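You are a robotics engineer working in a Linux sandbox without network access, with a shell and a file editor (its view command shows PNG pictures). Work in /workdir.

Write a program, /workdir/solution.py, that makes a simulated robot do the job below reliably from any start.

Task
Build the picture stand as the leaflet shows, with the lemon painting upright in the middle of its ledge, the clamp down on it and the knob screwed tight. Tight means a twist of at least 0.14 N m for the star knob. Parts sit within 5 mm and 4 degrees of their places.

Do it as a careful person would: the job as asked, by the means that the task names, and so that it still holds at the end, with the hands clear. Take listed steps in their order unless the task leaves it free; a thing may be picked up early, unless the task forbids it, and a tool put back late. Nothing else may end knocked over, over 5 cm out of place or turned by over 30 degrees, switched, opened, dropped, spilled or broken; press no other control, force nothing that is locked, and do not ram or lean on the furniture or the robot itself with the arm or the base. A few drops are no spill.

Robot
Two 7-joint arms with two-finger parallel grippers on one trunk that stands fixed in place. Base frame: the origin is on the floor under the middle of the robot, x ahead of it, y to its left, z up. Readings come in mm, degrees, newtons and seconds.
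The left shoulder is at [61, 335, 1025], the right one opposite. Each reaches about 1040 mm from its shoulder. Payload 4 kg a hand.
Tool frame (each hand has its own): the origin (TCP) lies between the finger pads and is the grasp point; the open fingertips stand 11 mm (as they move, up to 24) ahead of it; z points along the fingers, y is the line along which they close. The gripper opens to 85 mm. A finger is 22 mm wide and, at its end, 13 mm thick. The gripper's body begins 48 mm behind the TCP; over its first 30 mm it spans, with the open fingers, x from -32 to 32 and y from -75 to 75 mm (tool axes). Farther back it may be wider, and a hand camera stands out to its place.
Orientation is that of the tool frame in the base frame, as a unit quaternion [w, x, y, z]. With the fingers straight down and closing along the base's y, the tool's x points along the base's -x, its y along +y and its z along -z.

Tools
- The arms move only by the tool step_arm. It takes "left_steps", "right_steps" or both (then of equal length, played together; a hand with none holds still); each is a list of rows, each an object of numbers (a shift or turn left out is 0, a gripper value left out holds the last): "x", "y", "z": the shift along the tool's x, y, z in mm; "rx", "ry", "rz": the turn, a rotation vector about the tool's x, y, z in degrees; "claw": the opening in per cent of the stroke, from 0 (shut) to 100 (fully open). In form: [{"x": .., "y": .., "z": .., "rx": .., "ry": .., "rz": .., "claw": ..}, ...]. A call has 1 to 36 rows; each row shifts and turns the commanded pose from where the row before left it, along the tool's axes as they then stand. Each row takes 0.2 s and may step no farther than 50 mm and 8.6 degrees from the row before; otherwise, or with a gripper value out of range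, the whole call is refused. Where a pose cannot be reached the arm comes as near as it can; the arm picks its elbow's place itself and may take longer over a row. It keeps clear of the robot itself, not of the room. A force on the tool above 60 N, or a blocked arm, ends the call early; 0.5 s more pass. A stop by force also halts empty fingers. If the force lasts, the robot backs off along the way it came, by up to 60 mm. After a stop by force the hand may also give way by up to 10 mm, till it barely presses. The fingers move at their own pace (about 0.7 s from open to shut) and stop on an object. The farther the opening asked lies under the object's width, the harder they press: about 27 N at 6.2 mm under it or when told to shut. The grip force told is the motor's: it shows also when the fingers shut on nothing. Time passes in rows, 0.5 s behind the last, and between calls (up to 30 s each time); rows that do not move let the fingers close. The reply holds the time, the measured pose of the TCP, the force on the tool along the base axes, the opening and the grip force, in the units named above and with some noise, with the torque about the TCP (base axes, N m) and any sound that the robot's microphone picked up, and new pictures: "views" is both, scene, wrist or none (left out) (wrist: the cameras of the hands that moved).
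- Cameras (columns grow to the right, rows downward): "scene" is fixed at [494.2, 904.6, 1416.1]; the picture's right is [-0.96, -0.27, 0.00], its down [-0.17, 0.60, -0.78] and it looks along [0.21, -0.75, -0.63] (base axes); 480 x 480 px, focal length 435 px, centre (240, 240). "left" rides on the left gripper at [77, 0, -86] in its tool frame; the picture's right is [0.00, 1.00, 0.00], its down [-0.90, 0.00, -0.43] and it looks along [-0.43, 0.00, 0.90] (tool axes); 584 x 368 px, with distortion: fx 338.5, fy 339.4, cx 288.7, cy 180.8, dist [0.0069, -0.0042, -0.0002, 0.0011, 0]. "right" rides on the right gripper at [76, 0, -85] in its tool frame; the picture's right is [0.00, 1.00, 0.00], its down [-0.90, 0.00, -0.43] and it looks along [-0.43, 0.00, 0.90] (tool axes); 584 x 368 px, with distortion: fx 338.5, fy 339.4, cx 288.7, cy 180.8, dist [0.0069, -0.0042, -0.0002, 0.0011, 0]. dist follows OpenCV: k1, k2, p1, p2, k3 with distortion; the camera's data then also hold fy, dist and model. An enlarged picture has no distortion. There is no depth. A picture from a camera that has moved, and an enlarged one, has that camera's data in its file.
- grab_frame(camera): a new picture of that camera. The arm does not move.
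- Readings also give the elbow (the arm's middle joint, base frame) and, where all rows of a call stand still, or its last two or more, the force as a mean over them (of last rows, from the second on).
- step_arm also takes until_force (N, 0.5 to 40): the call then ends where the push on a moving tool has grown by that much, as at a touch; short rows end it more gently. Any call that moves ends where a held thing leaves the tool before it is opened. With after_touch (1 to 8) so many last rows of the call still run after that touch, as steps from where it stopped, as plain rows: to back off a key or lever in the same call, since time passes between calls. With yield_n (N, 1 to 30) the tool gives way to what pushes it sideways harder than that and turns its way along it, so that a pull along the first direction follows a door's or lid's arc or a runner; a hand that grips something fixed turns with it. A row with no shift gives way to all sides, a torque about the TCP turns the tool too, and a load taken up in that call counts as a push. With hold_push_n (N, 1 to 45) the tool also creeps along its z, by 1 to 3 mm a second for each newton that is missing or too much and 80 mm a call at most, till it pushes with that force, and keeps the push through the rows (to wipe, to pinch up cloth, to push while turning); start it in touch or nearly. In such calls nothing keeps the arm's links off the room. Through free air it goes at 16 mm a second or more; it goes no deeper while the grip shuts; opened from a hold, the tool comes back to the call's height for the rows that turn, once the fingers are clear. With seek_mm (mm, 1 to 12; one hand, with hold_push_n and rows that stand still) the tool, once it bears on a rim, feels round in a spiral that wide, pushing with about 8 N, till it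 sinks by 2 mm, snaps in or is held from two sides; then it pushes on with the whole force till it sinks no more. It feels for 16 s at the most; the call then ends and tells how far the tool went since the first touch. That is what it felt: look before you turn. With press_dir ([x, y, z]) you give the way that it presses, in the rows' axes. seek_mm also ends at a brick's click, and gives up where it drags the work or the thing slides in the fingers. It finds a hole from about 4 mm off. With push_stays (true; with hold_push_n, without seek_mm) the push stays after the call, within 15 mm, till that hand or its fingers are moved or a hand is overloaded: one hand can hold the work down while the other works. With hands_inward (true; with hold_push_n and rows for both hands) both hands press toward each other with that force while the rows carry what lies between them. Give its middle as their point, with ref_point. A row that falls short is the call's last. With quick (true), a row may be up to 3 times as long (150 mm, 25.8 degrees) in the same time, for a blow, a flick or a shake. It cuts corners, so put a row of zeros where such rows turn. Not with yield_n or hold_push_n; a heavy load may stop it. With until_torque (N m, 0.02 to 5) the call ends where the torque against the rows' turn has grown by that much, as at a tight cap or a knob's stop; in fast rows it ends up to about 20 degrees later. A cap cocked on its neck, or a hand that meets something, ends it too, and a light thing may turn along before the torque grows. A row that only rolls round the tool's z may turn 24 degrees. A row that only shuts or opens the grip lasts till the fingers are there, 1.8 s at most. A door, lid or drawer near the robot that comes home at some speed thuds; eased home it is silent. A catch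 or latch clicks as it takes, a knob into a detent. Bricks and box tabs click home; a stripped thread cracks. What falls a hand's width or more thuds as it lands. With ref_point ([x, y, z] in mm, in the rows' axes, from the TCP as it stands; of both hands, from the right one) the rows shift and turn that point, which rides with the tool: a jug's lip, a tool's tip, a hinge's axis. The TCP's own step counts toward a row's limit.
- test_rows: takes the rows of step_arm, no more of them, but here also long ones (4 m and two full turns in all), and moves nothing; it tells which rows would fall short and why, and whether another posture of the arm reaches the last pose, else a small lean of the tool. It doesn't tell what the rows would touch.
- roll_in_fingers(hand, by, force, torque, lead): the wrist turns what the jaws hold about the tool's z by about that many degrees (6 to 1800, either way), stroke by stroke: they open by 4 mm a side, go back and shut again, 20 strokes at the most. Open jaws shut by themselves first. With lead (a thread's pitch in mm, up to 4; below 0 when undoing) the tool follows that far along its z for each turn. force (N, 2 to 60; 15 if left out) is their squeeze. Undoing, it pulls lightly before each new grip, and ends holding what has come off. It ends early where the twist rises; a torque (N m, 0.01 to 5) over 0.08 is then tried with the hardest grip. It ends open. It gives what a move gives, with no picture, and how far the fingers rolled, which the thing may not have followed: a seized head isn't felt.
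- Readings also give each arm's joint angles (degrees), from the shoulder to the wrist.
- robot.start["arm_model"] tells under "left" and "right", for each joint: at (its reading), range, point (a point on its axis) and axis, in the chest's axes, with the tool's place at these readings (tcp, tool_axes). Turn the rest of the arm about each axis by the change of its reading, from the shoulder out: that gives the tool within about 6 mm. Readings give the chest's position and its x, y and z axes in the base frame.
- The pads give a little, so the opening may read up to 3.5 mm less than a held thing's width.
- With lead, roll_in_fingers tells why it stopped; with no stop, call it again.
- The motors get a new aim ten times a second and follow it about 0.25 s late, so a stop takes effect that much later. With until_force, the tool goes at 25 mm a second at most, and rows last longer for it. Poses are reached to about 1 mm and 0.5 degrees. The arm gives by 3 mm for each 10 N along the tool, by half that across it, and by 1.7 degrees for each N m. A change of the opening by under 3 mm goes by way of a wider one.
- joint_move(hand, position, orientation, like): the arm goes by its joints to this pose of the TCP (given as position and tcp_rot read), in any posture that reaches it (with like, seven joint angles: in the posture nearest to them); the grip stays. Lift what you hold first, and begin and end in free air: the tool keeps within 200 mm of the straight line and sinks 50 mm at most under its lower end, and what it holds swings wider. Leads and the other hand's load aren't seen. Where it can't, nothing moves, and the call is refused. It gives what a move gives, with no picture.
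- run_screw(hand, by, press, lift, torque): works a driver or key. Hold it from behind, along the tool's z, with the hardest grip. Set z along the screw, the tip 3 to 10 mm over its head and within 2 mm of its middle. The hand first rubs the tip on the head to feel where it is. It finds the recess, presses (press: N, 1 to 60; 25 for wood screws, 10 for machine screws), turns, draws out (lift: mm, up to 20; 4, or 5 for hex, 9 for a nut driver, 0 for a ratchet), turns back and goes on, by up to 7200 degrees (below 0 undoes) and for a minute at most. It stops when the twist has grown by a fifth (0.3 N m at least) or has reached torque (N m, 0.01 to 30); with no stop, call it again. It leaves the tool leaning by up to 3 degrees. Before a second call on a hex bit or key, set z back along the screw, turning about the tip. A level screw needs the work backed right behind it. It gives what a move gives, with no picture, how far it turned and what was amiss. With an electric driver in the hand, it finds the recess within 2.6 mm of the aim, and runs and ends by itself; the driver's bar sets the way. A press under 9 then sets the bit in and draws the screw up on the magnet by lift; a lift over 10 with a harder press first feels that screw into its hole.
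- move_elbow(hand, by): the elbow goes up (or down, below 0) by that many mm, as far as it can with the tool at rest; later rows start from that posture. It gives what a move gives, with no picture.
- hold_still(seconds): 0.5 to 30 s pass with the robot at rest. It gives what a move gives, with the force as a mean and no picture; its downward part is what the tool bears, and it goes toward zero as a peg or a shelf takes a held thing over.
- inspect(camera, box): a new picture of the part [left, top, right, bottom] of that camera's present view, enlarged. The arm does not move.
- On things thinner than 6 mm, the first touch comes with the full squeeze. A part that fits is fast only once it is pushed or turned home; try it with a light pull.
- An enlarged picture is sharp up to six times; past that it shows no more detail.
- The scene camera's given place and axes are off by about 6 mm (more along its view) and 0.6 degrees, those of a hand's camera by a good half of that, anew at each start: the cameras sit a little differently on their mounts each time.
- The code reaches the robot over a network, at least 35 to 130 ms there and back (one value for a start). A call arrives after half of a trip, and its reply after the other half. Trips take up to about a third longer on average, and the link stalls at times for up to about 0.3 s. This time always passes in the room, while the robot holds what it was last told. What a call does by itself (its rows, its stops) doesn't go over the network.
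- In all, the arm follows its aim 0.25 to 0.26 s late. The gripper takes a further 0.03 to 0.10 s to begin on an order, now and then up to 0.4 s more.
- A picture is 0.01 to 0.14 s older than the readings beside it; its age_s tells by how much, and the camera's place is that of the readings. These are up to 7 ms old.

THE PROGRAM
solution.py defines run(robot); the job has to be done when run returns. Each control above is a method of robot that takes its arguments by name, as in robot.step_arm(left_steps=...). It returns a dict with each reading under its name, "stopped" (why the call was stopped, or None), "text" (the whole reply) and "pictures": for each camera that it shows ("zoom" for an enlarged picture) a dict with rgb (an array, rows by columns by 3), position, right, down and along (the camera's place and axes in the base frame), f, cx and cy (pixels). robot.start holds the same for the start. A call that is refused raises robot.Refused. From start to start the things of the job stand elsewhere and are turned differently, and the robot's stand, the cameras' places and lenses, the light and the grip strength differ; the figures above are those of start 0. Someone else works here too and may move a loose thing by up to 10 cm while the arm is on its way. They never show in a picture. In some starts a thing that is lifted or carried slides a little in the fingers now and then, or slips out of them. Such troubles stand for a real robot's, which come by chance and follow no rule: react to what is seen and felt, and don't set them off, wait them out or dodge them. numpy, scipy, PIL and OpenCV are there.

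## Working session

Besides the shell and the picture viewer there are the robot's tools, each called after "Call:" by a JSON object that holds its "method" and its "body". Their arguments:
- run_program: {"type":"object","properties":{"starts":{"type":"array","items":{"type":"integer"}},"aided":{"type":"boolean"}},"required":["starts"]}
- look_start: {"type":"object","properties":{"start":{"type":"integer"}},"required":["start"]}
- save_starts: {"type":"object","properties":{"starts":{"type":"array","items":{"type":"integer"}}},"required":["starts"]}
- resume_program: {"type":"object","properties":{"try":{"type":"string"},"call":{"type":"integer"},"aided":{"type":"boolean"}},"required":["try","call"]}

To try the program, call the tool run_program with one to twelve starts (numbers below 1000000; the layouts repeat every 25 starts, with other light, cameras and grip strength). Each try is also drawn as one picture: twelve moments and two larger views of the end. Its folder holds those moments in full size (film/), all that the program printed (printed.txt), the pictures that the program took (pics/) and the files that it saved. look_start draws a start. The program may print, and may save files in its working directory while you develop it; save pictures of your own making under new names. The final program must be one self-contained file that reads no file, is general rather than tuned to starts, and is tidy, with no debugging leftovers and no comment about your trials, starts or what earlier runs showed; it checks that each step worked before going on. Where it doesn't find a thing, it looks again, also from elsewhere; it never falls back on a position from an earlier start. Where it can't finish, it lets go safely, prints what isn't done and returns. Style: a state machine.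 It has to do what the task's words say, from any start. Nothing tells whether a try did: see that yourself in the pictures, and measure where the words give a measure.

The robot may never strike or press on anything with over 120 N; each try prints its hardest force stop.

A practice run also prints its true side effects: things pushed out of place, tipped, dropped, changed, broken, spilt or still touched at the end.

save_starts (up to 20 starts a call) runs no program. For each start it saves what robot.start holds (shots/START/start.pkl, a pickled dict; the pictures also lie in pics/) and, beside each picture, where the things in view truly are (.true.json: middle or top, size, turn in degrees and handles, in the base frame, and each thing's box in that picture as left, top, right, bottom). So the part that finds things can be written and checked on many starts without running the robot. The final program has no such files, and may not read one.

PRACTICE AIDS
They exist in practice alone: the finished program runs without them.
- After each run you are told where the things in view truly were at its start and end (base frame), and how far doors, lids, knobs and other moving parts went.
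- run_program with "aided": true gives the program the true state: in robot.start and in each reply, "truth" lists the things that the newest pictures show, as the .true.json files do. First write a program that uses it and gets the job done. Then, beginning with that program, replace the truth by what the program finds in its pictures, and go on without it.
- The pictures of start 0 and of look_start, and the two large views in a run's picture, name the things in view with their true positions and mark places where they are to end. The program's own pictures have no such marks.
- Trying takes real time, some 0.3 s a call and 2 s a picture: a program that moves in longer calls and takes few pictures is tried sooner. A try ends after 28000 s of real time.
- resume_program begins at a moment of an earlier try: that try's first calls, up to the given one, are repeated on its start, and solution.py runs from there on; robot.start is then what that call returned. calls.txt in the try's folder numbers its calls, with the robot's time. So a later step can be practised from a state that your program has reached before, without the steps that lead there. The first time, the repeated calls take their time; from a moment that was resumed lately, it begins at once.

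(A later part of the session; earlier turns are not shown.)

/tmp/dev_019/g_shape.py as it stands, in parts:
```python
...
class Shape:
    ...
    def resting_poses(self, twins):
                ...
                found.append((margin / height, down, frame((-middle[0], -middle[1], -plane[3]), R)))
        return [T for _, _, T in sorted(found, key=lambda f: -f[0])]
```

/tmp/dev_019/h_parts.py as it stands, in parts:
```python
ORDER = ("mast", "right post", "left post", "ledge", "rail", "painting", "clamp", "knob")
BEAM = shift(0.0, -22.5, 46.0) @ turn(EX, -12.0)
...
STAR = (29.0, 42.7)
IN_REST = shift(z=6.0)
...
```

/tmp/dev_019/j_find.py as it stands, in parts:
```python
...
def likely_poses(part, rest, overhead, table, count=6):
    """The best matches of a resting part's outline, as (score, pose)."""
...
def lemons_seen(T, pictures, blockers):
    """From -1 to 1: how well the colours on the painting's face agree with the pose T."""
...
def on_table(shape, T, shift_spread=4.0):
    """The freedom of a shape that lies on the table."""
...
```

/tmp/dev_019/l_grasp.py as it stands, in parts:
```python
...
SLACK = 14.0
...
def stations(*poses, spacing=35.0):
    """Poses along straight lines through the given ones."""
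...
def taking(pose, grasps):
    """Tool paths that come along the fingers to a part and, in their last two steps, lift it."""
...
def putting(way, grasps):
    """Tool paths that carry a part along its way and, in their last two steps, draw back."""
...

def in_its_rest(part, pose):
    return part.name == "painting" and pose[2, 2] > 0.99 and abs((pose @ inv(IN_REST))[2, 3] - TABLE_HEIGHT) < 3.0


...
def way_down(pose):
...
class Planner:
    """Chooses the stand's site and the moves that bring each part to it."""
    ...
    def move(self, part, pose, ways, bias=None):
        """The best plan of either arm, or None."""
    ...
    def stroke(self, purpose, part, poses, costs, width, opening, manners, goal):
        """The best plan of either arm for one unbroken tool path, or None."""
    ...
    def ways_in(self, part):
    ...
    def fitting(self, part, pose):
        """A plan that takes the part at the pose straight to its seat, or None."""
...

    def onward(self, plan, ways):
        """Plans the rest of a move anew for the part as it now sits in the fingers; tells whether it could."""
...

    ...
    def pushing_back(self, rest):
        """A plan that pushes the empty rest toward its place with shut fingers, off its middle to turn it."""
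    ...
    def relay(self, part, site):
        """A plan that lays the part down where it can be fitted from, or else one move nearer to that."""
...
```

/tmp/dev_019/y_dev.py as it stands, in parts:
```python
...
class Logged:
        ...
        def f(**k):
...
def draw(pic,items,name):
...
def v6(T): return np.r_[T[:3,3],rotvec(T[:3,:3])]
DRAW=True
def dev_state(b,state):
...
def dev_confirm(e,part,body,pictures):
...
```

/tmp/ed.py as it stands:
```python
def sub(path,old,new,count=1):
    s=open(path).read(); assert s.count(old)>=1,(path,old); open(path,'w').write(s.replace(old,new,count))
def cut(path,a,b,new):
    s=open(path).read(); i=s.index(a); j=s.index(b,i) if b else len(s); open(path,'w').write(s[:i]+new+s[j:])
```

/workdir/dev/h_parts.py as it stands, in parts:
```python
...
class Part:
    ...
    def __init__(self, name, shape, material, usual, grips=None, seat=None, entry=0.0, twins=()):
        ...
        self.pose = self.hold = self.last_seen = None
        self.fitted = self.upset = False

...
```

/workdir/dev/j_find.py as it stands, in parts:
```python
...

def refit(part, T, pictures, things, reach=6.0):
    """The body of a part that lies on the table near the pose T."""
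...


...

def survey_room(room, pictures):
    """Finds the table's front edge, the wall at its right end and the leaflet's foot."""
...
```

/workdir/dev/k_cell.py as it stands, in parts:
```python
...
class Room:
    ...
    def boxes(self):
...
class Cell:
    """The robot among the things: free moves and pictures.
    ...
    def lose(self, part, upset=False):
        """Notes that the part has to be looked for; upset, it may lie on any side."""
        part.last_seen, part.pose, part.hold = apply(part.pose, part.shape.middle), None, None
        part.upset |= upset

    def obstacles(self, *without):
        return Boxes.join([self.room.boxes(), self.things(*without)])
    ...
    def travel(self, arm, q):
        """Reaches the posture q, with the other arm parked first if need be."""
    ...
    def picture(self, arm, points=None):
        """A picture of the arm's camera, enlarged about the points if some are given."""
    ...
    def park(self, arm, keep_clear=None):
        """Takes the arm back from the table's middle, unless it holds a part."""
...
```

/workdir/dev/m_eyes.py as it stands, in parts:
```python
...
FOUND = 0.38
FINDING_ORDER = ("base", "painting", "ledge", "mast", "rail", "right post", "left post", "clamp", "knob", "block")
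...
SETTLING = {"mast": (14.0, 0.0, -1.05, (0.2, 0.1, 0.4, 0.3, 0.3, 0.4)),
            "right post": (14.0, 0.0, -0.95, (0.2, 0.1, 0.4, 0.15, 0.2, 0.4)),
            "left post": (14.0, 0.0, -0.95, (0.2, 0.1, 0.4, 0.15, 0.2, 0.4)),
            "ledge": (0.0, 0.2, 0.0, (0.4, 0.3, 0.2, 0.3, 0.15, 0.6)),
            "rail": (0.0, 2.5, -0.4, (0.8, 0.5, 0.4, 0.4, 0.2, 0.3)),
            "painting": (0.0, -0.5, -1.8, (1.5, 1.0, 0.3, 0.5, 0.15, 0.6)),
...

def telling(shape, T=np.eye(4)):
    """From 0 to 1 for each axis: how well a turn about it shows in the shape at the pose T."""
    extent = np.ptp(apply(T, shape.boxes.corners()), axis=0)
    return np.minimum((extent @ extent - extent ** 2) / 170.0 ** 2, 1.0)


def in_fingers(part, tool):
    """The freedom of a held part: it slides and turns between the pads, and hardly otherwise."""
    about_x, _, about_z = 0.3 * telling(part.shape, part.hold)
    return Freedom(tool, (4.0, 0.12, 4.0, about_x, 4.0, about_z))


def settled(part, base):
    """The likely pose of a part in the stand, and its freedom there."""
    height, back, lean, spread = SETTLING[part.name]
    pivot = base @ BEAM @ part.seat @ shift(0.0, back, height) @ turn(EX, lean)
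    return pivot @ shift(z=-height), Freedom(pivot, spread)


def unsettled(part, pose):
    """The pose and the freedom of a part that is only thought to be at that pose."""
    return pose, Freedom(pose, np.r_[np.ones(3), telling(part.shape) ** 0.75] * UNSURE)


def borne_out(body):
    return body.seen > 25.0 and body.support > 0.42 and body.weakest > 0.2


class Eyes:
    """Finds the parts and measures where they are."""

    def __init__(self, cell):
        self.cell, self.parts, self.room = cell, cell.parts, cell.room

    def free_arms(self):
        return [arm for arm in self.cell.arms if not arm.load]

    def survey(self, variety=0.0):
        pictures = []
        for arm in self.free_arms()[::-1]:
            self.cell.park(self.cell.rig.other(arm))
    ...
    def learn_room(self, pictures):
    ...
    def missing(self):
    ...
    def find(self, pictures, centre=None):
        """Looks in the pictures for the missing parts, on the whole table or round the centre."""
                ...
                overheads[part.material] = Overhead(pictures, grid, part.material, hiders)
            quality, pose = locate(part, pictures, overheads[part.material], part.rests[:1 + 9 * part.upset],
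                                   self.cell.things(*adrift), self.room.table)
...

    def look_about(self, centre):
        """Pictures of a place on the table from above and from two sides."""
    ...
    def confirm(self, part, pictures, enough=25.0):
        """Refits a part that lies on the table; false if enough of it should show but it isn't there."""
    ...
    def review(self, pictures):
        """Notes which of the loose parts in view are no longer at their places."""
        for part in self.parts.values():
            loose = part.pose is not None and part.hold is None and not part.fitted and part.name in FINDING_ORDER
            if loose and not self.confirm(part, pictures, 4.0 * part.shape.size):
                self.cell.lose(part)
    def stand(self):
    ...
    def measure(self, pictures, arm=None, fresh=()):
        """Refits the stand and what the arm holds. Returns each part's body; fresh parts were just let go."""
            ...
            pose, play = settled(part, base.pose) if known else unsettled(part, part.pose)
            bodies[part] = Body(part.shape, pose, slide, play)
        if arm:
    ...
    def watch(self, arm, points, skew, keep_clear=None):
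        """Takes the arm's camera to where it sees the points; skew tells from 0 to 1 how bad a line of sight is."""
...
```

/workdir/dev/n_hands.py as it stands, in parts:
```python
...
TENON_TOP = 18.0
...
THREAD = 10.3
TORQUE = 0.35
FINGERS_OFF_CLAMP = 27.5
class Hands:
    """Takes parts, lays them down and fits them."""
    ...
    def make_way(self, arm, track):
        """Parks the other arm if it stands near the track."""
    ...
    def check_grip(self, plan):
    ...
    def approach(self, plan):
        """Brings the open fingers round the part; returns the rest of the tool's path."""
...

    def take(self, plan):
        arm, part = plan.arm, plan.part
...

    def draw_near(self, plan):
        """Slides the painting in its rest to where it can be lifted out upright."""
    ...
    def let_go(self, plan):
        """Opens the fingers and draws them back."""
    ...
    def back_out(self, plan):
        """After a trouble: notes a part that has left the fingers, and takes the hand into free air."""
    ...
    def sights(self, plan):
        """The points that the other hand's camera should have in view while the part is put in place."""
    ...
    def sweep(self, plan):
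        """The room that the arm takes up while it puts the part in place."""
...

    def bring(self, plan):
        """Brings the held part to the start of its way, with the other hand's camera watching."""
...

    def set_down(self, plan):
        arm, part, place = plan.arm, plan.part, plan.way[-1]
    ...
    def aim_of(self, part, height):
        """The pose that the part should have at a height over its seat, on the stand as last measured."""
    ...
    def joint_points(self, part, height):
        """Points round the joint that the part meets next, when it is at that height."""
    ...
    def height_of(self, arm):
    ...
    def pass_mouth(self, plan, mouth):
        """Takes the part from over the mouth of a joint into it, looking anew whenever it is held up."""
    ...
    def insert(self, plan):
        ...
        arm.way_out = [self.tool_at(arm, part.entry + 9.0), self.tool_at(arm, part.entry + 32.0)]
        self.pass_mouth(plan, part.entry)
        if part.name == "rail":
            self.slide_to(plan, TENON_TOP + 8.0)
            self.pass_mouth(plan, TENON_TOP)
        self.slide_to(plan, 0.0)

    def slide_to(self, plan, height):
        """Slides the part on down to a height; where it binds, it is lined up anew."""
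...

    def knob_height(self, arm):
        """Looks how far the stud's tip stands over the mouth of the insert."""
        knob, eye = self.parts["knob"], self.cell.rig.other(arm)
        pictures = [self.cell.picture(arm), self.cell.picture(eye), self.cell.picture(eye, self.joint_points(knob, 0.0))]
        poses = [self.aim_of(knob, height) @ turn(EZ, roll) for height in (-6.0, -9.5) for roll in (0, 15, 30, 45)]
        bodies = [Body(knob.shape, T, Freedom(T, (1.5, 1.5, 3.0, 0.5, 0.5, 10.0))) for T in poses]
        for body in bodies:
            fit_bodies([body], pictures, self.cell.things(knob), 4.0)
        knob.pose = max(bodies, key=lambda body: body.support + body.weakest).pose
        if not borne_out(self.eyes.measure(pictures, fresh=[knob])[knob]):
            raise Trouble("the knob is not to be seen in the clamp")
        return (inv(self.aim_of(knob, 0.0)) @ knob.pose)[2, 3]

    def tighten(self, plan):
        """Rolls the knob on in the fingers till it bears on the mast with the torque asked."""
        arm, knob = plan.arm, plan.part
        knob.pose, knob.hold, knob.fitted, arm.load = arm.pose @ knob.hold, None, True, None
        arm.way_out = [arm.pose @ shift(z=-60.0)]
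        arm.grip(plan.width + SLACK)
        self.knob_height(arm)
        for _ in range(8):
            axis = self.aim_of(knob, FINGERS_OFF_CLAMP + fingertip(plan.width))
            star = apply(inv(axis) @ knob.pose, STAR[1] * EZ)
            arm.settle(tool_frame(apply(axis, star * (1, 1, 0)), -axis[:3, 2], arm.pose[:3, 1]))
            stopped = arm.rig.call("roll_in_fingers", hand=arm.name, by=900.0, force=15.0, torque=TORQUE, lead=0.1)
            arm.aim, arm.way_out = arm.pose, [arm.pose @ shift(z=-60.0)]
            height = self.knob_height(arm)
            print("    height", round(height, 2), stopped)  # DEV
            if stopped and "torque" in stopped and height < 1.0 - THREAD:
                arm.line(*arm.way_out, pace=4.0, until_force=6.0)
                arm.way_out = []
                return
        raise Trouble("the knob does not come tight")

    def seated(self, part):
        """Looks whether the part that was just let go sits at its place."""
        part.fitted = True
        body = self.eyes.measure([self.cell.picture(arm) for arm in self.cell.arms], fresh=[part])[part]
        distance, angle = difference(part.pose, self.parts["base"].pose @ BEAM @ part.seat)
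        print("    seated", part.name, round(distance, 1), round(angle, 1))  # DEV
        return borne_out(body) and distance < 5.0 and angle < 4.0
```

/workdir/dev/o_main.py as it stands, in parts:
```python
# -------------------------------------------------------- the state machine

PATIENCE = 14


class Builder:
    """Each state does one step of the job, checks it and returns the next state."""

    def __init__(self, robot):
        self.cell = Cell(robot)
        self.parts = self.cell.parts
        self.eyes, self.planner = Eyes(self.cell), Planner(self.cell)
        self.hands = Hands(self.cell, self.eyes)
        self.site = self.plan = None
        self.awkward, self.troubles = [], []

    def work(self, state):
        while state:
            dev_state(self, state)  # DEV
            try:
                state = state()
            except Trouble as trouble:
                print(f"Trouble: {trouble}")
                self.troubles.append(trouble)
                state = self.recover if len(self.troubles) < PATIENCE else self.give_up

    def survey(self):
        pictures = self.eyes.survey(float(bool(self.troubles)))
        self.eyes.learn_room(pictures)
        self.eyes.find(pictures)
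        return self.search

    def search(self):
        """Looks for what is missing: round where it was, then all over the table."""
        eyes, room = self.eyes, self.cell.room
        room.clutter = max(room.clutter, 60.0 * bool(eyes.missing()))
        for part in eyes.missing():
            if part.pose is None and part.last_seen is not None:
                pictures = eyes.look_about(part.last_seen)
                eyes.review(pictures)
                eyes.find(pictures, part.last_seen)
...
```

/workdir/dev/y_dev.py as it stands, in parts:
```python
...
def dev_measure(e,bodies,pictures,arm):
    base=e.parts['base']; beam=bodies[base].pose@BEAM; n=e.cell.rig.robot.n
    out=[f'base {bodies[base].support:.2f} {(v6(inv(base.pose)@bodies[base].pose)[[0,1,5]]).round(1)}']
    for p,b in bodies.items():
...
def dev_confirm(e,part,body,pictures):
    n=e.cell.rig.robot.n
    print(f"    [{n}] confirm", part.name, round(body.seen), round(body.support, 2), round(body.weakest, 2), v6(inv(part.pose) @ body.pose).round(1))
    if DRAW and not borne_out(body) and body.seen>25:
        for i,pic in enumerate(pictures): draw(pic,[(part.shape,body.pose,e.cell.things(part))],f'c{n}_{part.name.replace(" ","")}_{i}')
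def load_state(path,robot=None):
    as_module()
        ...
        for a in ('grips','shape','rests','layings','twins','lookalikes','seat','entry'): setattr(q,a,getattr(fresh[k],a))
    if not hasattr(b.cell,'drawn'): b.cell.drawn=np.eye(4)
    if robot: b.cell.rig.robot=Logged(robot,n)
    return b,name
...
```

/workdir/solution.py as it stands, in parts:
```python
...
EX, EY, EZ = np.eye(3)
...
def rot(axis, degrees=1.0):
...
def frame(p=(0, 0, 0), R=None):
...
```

```bash
cd /workdir/dev; python3 - <<'E'
exec(open('/tmp/ed.py').read())
# ---- leaning parts
sub('g_shape.py','''        return [T for _, _, T in sorted(found, key=lambda f: -f[0])]
''','''        return [T for _, _, T in sorted(found, key=lambda f: -f[0])]

    def propped_poses(self, rest):
        """Poses like the resting one, but on top of something or with one side on it."""
        corners = self.boxes.corners()
        found = [moved(rest, height * EZ) for height in (16.0, 32.0, 48.0)]
        for axis, length in zip((EY, EX), np.ptp(apply(rest, corners), axis=0)):
            for rise, side in itertools.product((15.0, 30.0, 48.0, 70.0, 100.0, 135.0), (1, -1)):
                if rise < 0.85 * length:
                    T = turn(axis, side * np.degrees(np.arcsin(rise / length))) @ rest
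                    found.append(moved(T, -np.r_[apply(T, self.middle)[:2], apply(T, corners)[:, 2].min()]))
        return found
''')
cut('j_find.py','def refit(part','def survey_room','''def telling(shape, T=np.eye(4)):
    """From 0 to 1 for each axis: how well a turn about it shows in the shape at the pose T."""
    extent = np.ptp(apply(T, shape.boxes.corners()), axis=0)
    return np.minimum((extent @ extent - extent ** 2) / 170.0 ** 2, 1.0)


def refit(part, T, pictures, things, reach=6.0):
    """The body of a part that lies as in the pose T, and near it."""
    body = Body(part.shape, T, on_table(part.shape, T))
    fit_bodies([body], pictures, things, reach)
    return body


def refit_propped(part, T, pictures, things):
    """The body of a part that is near the pose T and may be tilted any way."""
    spread = np.r_[np.full(3, 6.0), 2.0 + 6.0 * telling(part.shape) ** 0.25]
    body = Body(part.shape, T, Freedom(T @ frame(part.shape.middle), spread))
    fit_bodies([body], pictures, things, 9.0)
    return body


def locate(part, pictures, overhead, rests, things, table, fit=refit, tries=5):
    """The best reading of where a part lies, clear of the known things, as (quality, pose)."""
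    candidates = [c for rest in rests for c in likely_poses(part, rest, overhead, table, 8 if len(rests) < 9 else 3)]
    candidates.sort(key=lambda c: -c[0])
    candidates = [(score, T) for score, T in candidates if gap(part.shape.boxes.at(T[None]), things)[0] > -8.0]
    results = [(0.0, None)]
    for score, T in candidates[:tries]:
        if score < max(0.2, 0.6 * candidates[0][0]):
            break
        body = fit(part, T, pictures, things)
        pose, quality = body.pose, np.sqrt(score * body.support) * min(1.0, body.seen / 60.0)
        if part.material == "canvas":
            blockers = [Boxes.join([p.blockers, things]) for p in pictures]
            agreement, k = max((lemons_seen(pose @ twin, pictures, blockers), -k)
                               for k, twin in enumerate(part.lookalikes))
            pose, quality = pose @ part.lookalikes[-k], quality * (0.8 + 0.3 * agreement)
        if gap(part.shape.boxes.at(pose[None]), things)[0] > -5.0:
            results.append((quality, pose))
    print("   ", part.name, [round(float(r[0]), 2) for r in results[1:]])  # DEV
    return max(results, key=lambda r: r[0])


def locate_upset(part, pictures, overhead, things, table):
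    """As locate, for a part that has fallen and may have come to lie on something."""
    flat = locate(part, pictures, overhead, part.rests, things, table, tries=8)
    if flat[0] > 0.75:
        return flat
    rests = part.rests + [T for rest in part.rests for T in part.shape.propped_poses(rest)]
    quality, pose = locate(part, pictures, overhead, rests, things, table, refit_propped, 16)
    propped = quality > flat[0] + 0.04 and gap(part.shape.boxes.at(pose[None]), things)[0] < 5.0
    return (quality, pose) if propped else flat


''')
cut('m_eyes.py','def telling(shape','def in_fingers','')
cut('m_eyes.py','            quality, pose = locate(part, pictures, overheads','    def look_about','''            overhead, things = overheads[part.material], self.cell.things(*adrift)
            if part.upset and centre is not None:
                quality, pose = locate_upset(part, pictures, overhead, things, self.room.table)
            else:
                rests = part.rests if part.upset else part.rests[:1]
                quality, pose = locate(part, pictures, overhead, rests, things, self.room.table)
            if quality > FOUND:
                dev_found(self, part, pose, pictures)  # DEV
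                self.place(part, pose)

    def place(self, part, pose):
        """Notes where a part was found, and so where the things that go with it are."""
        part.pose = pose
        if in_its_rest(part, pose) and self.parts["rest"].pose is None:
            self.parts["rest"].pose = pose @ inv(IN_REST)
        if part.name == "base":
            for member in self.stand()[1:]:
                member.pose = pose @ BEAM @ member.seat

    def find_on_stand(self, part, pictures):
        """Looks along the part's way to its seat for it; notes it as fitted or as stuck on the way."""
        self.measure(pictures)
        seat, things, bodies = settled(part, self.parts["base"].pose)[0], self.cell.things(part), []
        for height in np.arange(0.0, part.entry - 2.0, 9.0):
            body = Body(part.shape, *unsettled(part, seat @ shift(z=height)))
            fit_bodies([body], pictures, things, 6.0)
            bodies.append(body)
        body = max(bodies, key=lambda body: body.support + body.weakest)
        dev_confirm(self, part, body, pictures)  # DEV
        if borne_out(body) and body.support + body.weakest > 0.85:
            part.pose, part.fitted = body.pose, self.in_place(part, body.pose)
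            part.stuck = not part.fitted

    def in_place(self, part, pose):
        """Whether a part at that pose sits where it belongs in the stand."""
        off = inv(self.parts["base"].pose @ BEAM @ part.seat) @ pose
        return off[2, 3] < 3.0 and close_to(off, np.eye(4), 6.5, 4.0)

    def look_at_stand(self):
        """Pictures of the whole stand from two sides."""
        beam, pictures = self.parts["base"].pose @ BEAM, []
        points = apply(beam, list(itertools.product((-110.0, 110.0), (-45.0,), (10.0, 130.0, 250.0))))
        for arm in self.free_arms():
            side = rot(EZ, -35.0 if arm.name == "left" else 35.0) @ beam[:3, 1]
            if self.watch(arm, points, lambda direction: 1.0 - direction @ side):
                pictures.append(self.cell.picture(arm))
        return pictures

''')
sub('m_eyes.py','''            loose = part.pose is not None and part.hold is None and not part.fitted and part.name in FINDING_ORDER
            if loose and not self.confirm(''','''            loose = part.pose is not None and part.hold is None and not (part.fitted or part.stuck)
            if loose and part.name in FINDING_ORDER and not self.confirm(''')
sub('h_parts.py','self.fitted = self.upset = False','self.fitted = self.stuck = self.upset = False')
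cut('k_cell.py','        part.last_seen, part.pose, part.hold = apply','    def obstacles','''        if not upset and in_its_rest(part, part.pose):
            self.parts["rest"].pose = None
        part.last_seen, part.pose, part.hold = apply(part.pose, part.shape.middle), None, None
        part.fitted, part.stuck, part.upset = False, False, part.upset or upset

''')
# ---- regrip on the stand
sub('l_grasp.py','''def in_its_rest(''','''def resuming(pose, way, grasps):
    """Tool paths that come to a part and carry it on along its way."""
    return np.concatenate([taking(pose, grasps)[:, :3], putting(way, grasps)], 1)


def in_its_rest(''')
sub('l_grasp.py','''    def onward(self''','''    def fitting_on(self, part):
        """A plan that takes hold of a part that is stuck on the stand and carries it on to its seat, or None."""
        seat = self.parts["base"].pose @ BEAM @ part.seat
        manners = [(partial(resuming, part.pose, stations(part.pose @ shift(z=10.0), seat)), 0.0)]
        plans = [self.stroke("fit", part, grip.poses, grip.cost, grip.width, grip.width + SLACK, manners, seat)
                 for grip in part.grips]
        return min(filter(None, plans), key=lambda plan: plan.cost, default=None)

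    def onward(self''')
cut('n_hands.py','    def take(self, plan):','    def draw_near','''    def grasp(self, plan):
        """Closes the fingers on the part; returns the rest of the tool's path."""
        arm, part = plan.arm, plan.part
        path = self.approach(plan)
        arm.grip(0.0)
        self.check_grip(plan)
        arm.load, part.hold, part.stuck = part, inv(plan.grasp), False
        return path

    def take(self, plan):
        arm, path = plan.arm, self.grasp(plan)
        arm.way_out = list(path)
        if arm.line(path[0], pace=4.0, until_force=16.0) or arm.line(path[1], pace=8.0):
            raise Trouble(f"the {plan.part.name} did not come up")
        arm.way_out = []
        self.check_grip(plan)

''')
cut('n_hands.py','    def bring(self, plan):','    def set_down','''    def watch_over(self, plan):
        """Takes the other hand's camera to where it sees the part being put in place; tells whether it could."""
        across = (plan.way[-1] @ plan.grasp)[:3, 1]
        if plan.fits and plan.part.name == "knob":
            across = self.parts["base"].pose[:3, 0]
        return self.eyes.watch(self.cell.rig.other(plan.arm), self.sights(plan),
                               lambda direction: 1.0 - abs(direction @ across), self.sweep(plan))

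    def bring(self, plan):
        """Brings the held part to the start of its way, with the other hand's camera watching."""
        arm, eye = plan.arm, self.cell.rig.other(plan.arm)
        watching = self.watch_over(plan) and eye.pose[:3, 3].tolist()
        if not watching:
            self.make_way(arm, plan.put_track)
        elif plan.fits:
            self.eyes.measure([self.cell.picture(eye)])
        self.cell.travel(arm, plan.put_track[0])
        self.check_grip(plan)
        if not watching or np.linalg.norm(eye.pose[:3, 3] - watching) > 20.0:
            self.watch_over(plan)

''')
sub('n_hands.py','''        self.pass_mouth(plan, part.entry)
        if part.name == "rail":
            self.slide_to(plan, TENON_TOP + 8.0)
            self.pass_mouth(plan, TENON_TOP)
        self.slide_to(plan, 0.0)
''','''        for mouth in [part.entry] + [TENON_TOP] * (part.name == "rail"):
            if self.height_of(arm) > mouth - 5.0:
                if mouth < part.entry:
                    self.slide_to(plan, mouth + 8.0)
                self.pass_mouth(plan, mouth)
        self.slide_to(plan, 0.0)
''')
cut('n_hands.py','    def knob_height','','''    def knob_height(self, arm):
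        """Looks how far the stud's tip stands over the mouth of the insert."""
        knob, eye = self.parts["knob"], self.cell.rig.other(arm)
        pictures = [self.cell.picture(arm), self.cell.picture(eye), self.cell.picture(eye, self.joint_points(knob, 0.0))]
        poses = [self.aim_of(knob, height) @ turn(EZ, roll) for height in (-6.0, -9.5) for roll in (0, 15, 30, 45)]
        bodies = [Body(knob.shape, T, Freedom(T, (1.5, 1.5, 3.0, 0.5, 0.5, 10.0))) for T in poses]
        for body in bodies:
            fit_bodies([body], pictures, self.cell.things(knob), 4.0)
        knob.pose = max(bodies, key=lambda body: body.support + body.weakest).pose
        if not borne_out(self.eyes.measure(pictures)[knob]):
            self.cell.lose(knob, upset=True)
            raise Trouble("the knob is not to be seen in the clamp")
        return (inv(self.aim_of(knob, 0.0)) @ knob.pose)[2, 3]

    def leave_in_thread(self, plan):
        arm, knob = plan.arm, plan.part
        knob.pose, knob.hold, knob.fitted, arm.load = arm.pose @ knob.hold, None, True, None
        arm.way_out = [arm.pose @ shift(z=-60.0)]
        arm.grip(plan.width + SLACK)

    def tighten(self, plan):
        """Rolls the knob on in the fingers till it bears on the mast with the torque asked."""
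        arm, knob = plan.arm, plan.part
        if not arm.way_out:
            self.watch_over(plan)
            self.cell.travel(arm, plan.put_track[-1])
        self.knob_height(arm)
        for _ in range(8):
            axis = self.aim_of(knob, FINGERS_OFF_CLAMP + fingertip(plan.width))
            star = apply(inv(axis) @ knob.pose, STAR[1] * EZ)
            tool = tool_frame(apply(axis, star * (1, 1, 0)), -axis[:3, 2], arm.pose[:3, 1])
            arm.way_out = [tool @ shift(z=-60.0)]
            if arm.line(tool, pace=3.0, until_force=6.0):
                raise Trouble("the fingers met something on their way to the knob")
            stopped = arm.rig.call("roll_in_fingers", hand=arm.name, by=900.0, force=15.0, torque=TORQUE, lead=0.1)
            arm.aim, arm.way_out = arm.pose, [arm.pose @ shift(z=-60.0)]
            height = self.knob_height(arm)
            print("    height", round(height, 2), stopped)  # DEV
            if stopped and "torque" in stopped and height < 1.5 - THREAD:
                arm.line(*arm.way_out, pace=4.0, until_force=6.0)
                arm.way_out = []
                return
        raise Trouble("the knob does not come tight")

    def check_seat(self, part):
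        """Looks whether the part that was just let go sits at its place."""
        part.fitted = True
        body = self.eyes.measure([self.cell.picture(arm) for arm in self.cell.arms], fresh=[part])[part]
        print("    seated", part.name, np.round(difference(part.pose, self.parts["base"].pose @ BEAM @ part.seat), 1))  # DEV
        if not (borne_out(body) and self.eyes.in_place(part, part.pose)):
            self.cell.lose(part, upset=True)
            raise Trouble(f"the {part.name} is not seen at its place")
''')
open('o_main.py','w').write('''# -------------------------------------------------------- the state machine

PATIENCE = 16
PUSHES = 4


class Builder:
    """Each state does one step of the job, checks it and returns the next state."""

    def __init__(self, robot):
        self.cell = Cell(robot)
        self.parts = self.cell.parts
        self.eyes, self.planner = Eyes(self.cell), Planner(self.cell)
        self.hands = Hands(self.cell, self.eyes)
        self.site = self.plan = None
        self.awkward, self.troubles = [], []
        self.tight, self.pushes = False, 0

    def work(self, state):
        while state:
            dev_state(self, state)  # DEV
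            try:
                state = state()
            except Exception as trouble:
                print(f"Trouble: {trouble}")
                dev_trouble(trouble)  # DEV
                self.troubles.append(trouble)
                state = self.recover if len(self.troubles) < PATIENCE else self.give_up

    def next_part(self):
        return next((self.parts[name] for name in ORDER if not self.parts[name].fitted), None)

    def survey(self):
        pictures = self.eyes.survey(float(bool(self.troubles)))
        self.eyes.learn_room(pictures)
        self.eyes.find(pictures)
        return self.search

    def search(self):
        """Looks for what is missing: on the stand, round where it was, then all over the table."""
        eyes, room, base, part = self.eyes, self.cell.room, self.parts["base"], self.next_part()
        room.clutter = max(room.clutter, 60.0 * bool(eyes.missing()))
        if part in eyes.missing() and part.upset and part.name in SETTLING and base.pose is not None:
            if part.last_seen is not None and np.linalg.norm((part.last_seen - base.pose[:3, 3])[:2]) < 130.0:
                eyes.find_on_stand(part, eyes.look_at_stand())
        for part in eyes.missing():
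            if part.pose is None and part.last_seen is not None:
                pictures = eyes.look_about(part.last_seen)
                eyes.review(pictures)
                eyes.find(pictures, part.last_seen)
        for variety in (0.5, 1.0, 1.0):
            if eyes.missing():
                pictures = eyes.survey(variety)
                eyes.review(pictures)
                for part in eyes.missing():
                    part.upset = True
                eyes.find(pictures)
        if any(part.name != "block" for part in eyes.missing()):
            print("Cannot find the " + " and the ".join(part.name for part in eyes.missing()))
            return self.give_up
        room.clutter = 0.0
        if self.plan and self.plan.arm.load:
            return self.choose_way
        return self.choose_site if self.site is None else self.choose_move

    def choose_site(self):
        self.site, self.awkward = self.planner.choose_site()
        return self.choose_move

    def choose_move(self):
        base, planner, part = self.parts["base"], self.planner, self.next_part()
        if part is None:
            if not self.tight:
                return self.tighten
            return self.finish if close_to(self.cell.drawn, np.eye(4), 45.0, 27.5) else self.push_back
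        if part.stuck:
            plan = planner.fitting_on(part)
        elif self.awkward:
            plan = planner.relay(self.awkward[-1], self.site)
        elif part.name == "mast" and not close_to(base.pose, self.site, 10.0, 4.0):
            plan = planner.move(base, base.pose, [(way_down(self.site), 0.0)])
        else:
            plan = planner.fitting(part, part.pose) or planner.relay(part, base.pose)
        if plan is None:
            print(f"No way to go on with the {part.name}")
            return self.give_up
        self.plan = plan
        if part.stuck:
            return self.take_again
        return self.draw_near if plan.purpose == "draw" else self.take

    def draw_near(self):
        self.hands.draw_near(self.plan)
        return self.choose_move

    def take(self):
        self.hands.take(self.plan)
        return self.carry

    def take_again(self):
        self.hands.grasp(self.plan)
        self.hands.watch_over(self.plan)
        return self.insert

    def choose_way(self):
        plan = self.plan
        ways = self.planner.ways_in(plan.part) if plan.fits else [(plan.way, 0.0)]
        return self.carry if self.planner.onward(plan, ways) else self.put_back

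    def carry(self):
        self.hands.bring(self.plan)
        if not self.plan.fits:
            return self.set_down
        return self.start_thread if self.plan.part.name == "knob" else self.insert

    def set_down(self):
        self.hands.set_down(self.plan)
        if self.plan.part in self.awkward:
            self.awkward.remove(self.plan.part)
        return self.search

    def put_back(self):
        self.hands.put_back(self.plan)
        return self.search

    def insert(self):
        self.hands.insert(self.plan)
        self.hands.let_go(self.plan)
        self.hands.check_seat(self.plan.part)
        return self.choose_move

    def start_thread(self):
        self.hands.start_thread(self.plan)
        self.hands.leave_in_thread(self.plan)
        return self.tighten

    def tighten(self):
        self.hands.tighten(self.plan)
        self.tight = True
        return self.choose_move

    def push_back(self):
        plan = self.pushes < PUSHES and self.planner.pushing_back(self.parts["rest"])
        if not plan:
            print("Not done: the painting's rest is not back at its place")
            return self.finish
        self.plan, self.pushes = plan, self.pushes + 1
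        self.hands.push_back(plan)
        return self.choose_move

    def recover(self):
        if self.cell.arms[0].table_colour is None:
            return self.survey
        trouble, plan = self.troubles[-1], self.plan
        if plan:
            self.hands.back_out(plan)
        if isinstance(trouble, StandMoved):
            self.cell.lose(self.parts["base"])
        if plan and plan.arm.load and isinstance(trouble, BadHold):
            return self.put_back
        return self.search

    def finish(self):
        """Looks the stand over once more and takes the hands clear."""
        bodies = self.eyes.measure(self.eyes.look_at_stand())
        amiss = [name for name in ORDER[:-1] if bodies[self.parts[name]].seen > 150.0 and not (
            bodies[self.parts[name]].support > 0.3 and self.eyes.in_place(self.parts[name], self.parts[name].pose))]
        for arm in self.cell.arms:
            self.cell.park(arm)
        print("Not seen at its place: " + ", ".join(amiss) if amiss else "The stand is built and the knob is tight")
        return None

    def give_up(self):
        """Lays down what is held, takes the hands clear and tells what is left to do."""
        plan = self.plan
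        steps = [partial(self.hands.back_out, plan), lambda: plan.arm.load and self.hands.put_back(plan)] if plan else []
        for step in steps + [partial(self.cell.park, arm) for arm in self.cell.arms]:
            try:
                step()
            except Exception as trouble:
                print(f"Trouble: {trouble}")
        left = [f"fitting the {name}" for name in ORDER if not self.parts[name].fitted]
        print("Not done: " + ", ".join(left + ["tightening the knob"] * (not self.tight) or ["the last check"]))
        return None


''')
sub('y_dev.py','def load_state(','''def dev_trouble(t):
    if not isinstance(t,Trouble):
        import traceback; print(traceback.format_exc())
def dev_found(e,part,pose,pictures):
    n=e.cell.rig.robot.n
    if part.last_seen is not None or part.upset:
        print(f'    [{n}] found',part.name,apply(pose,part.shape.middle).round(),'up',pose[2,:3].round(2))
        if DRAW:
            for i,pic in enumerate(pictures[:3]): draw(pic,[(part.shape,pose,e.cell.things(part))],f'f{n}_{part.name.replace(" ","")}_{i}')
def load_state(''')
sub('y_dev.py','''round(body.weakest, 2), v6(inv(part.pose) @ body.pose).round(1))''','''round(body.weakest, 2), v6(inv(part.pose) @ body.pose).round(1) if part.pose is not None else v6(body.pose))''')
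sub('y_dev.py','''    n=e.cell.rig.robot.n
    print(f"    [{n}] confirm"''','''    n=e.cell.rig.robot.n
    if body.seen: print(f"    [{n}] confirm"''')
sub('y_dev.py','''    if not hasattr(b.cell,'drawn'): b.cell.drawn=np.eye(4)
''','''    for q in b.parts.values(): vars(q).setdefault('stuck',False)
    vars(b).setdefault('tight',False); vars(b).setdefault('pushes',0)
''')
sub('m_eyes.py','''            bodies[part] = Body(part.shape, pose, slide, play)''','''            bodies[part] = Body(part.shape, pose, slide, play)''')
E
echo 8 > PATIENCE; cd ..; ./build.sh abcdefghijklmno y_dev.py; python3 -m pyflakes solution.py 2>/dev/null | head
```

```text
3045 ../solution.py
```

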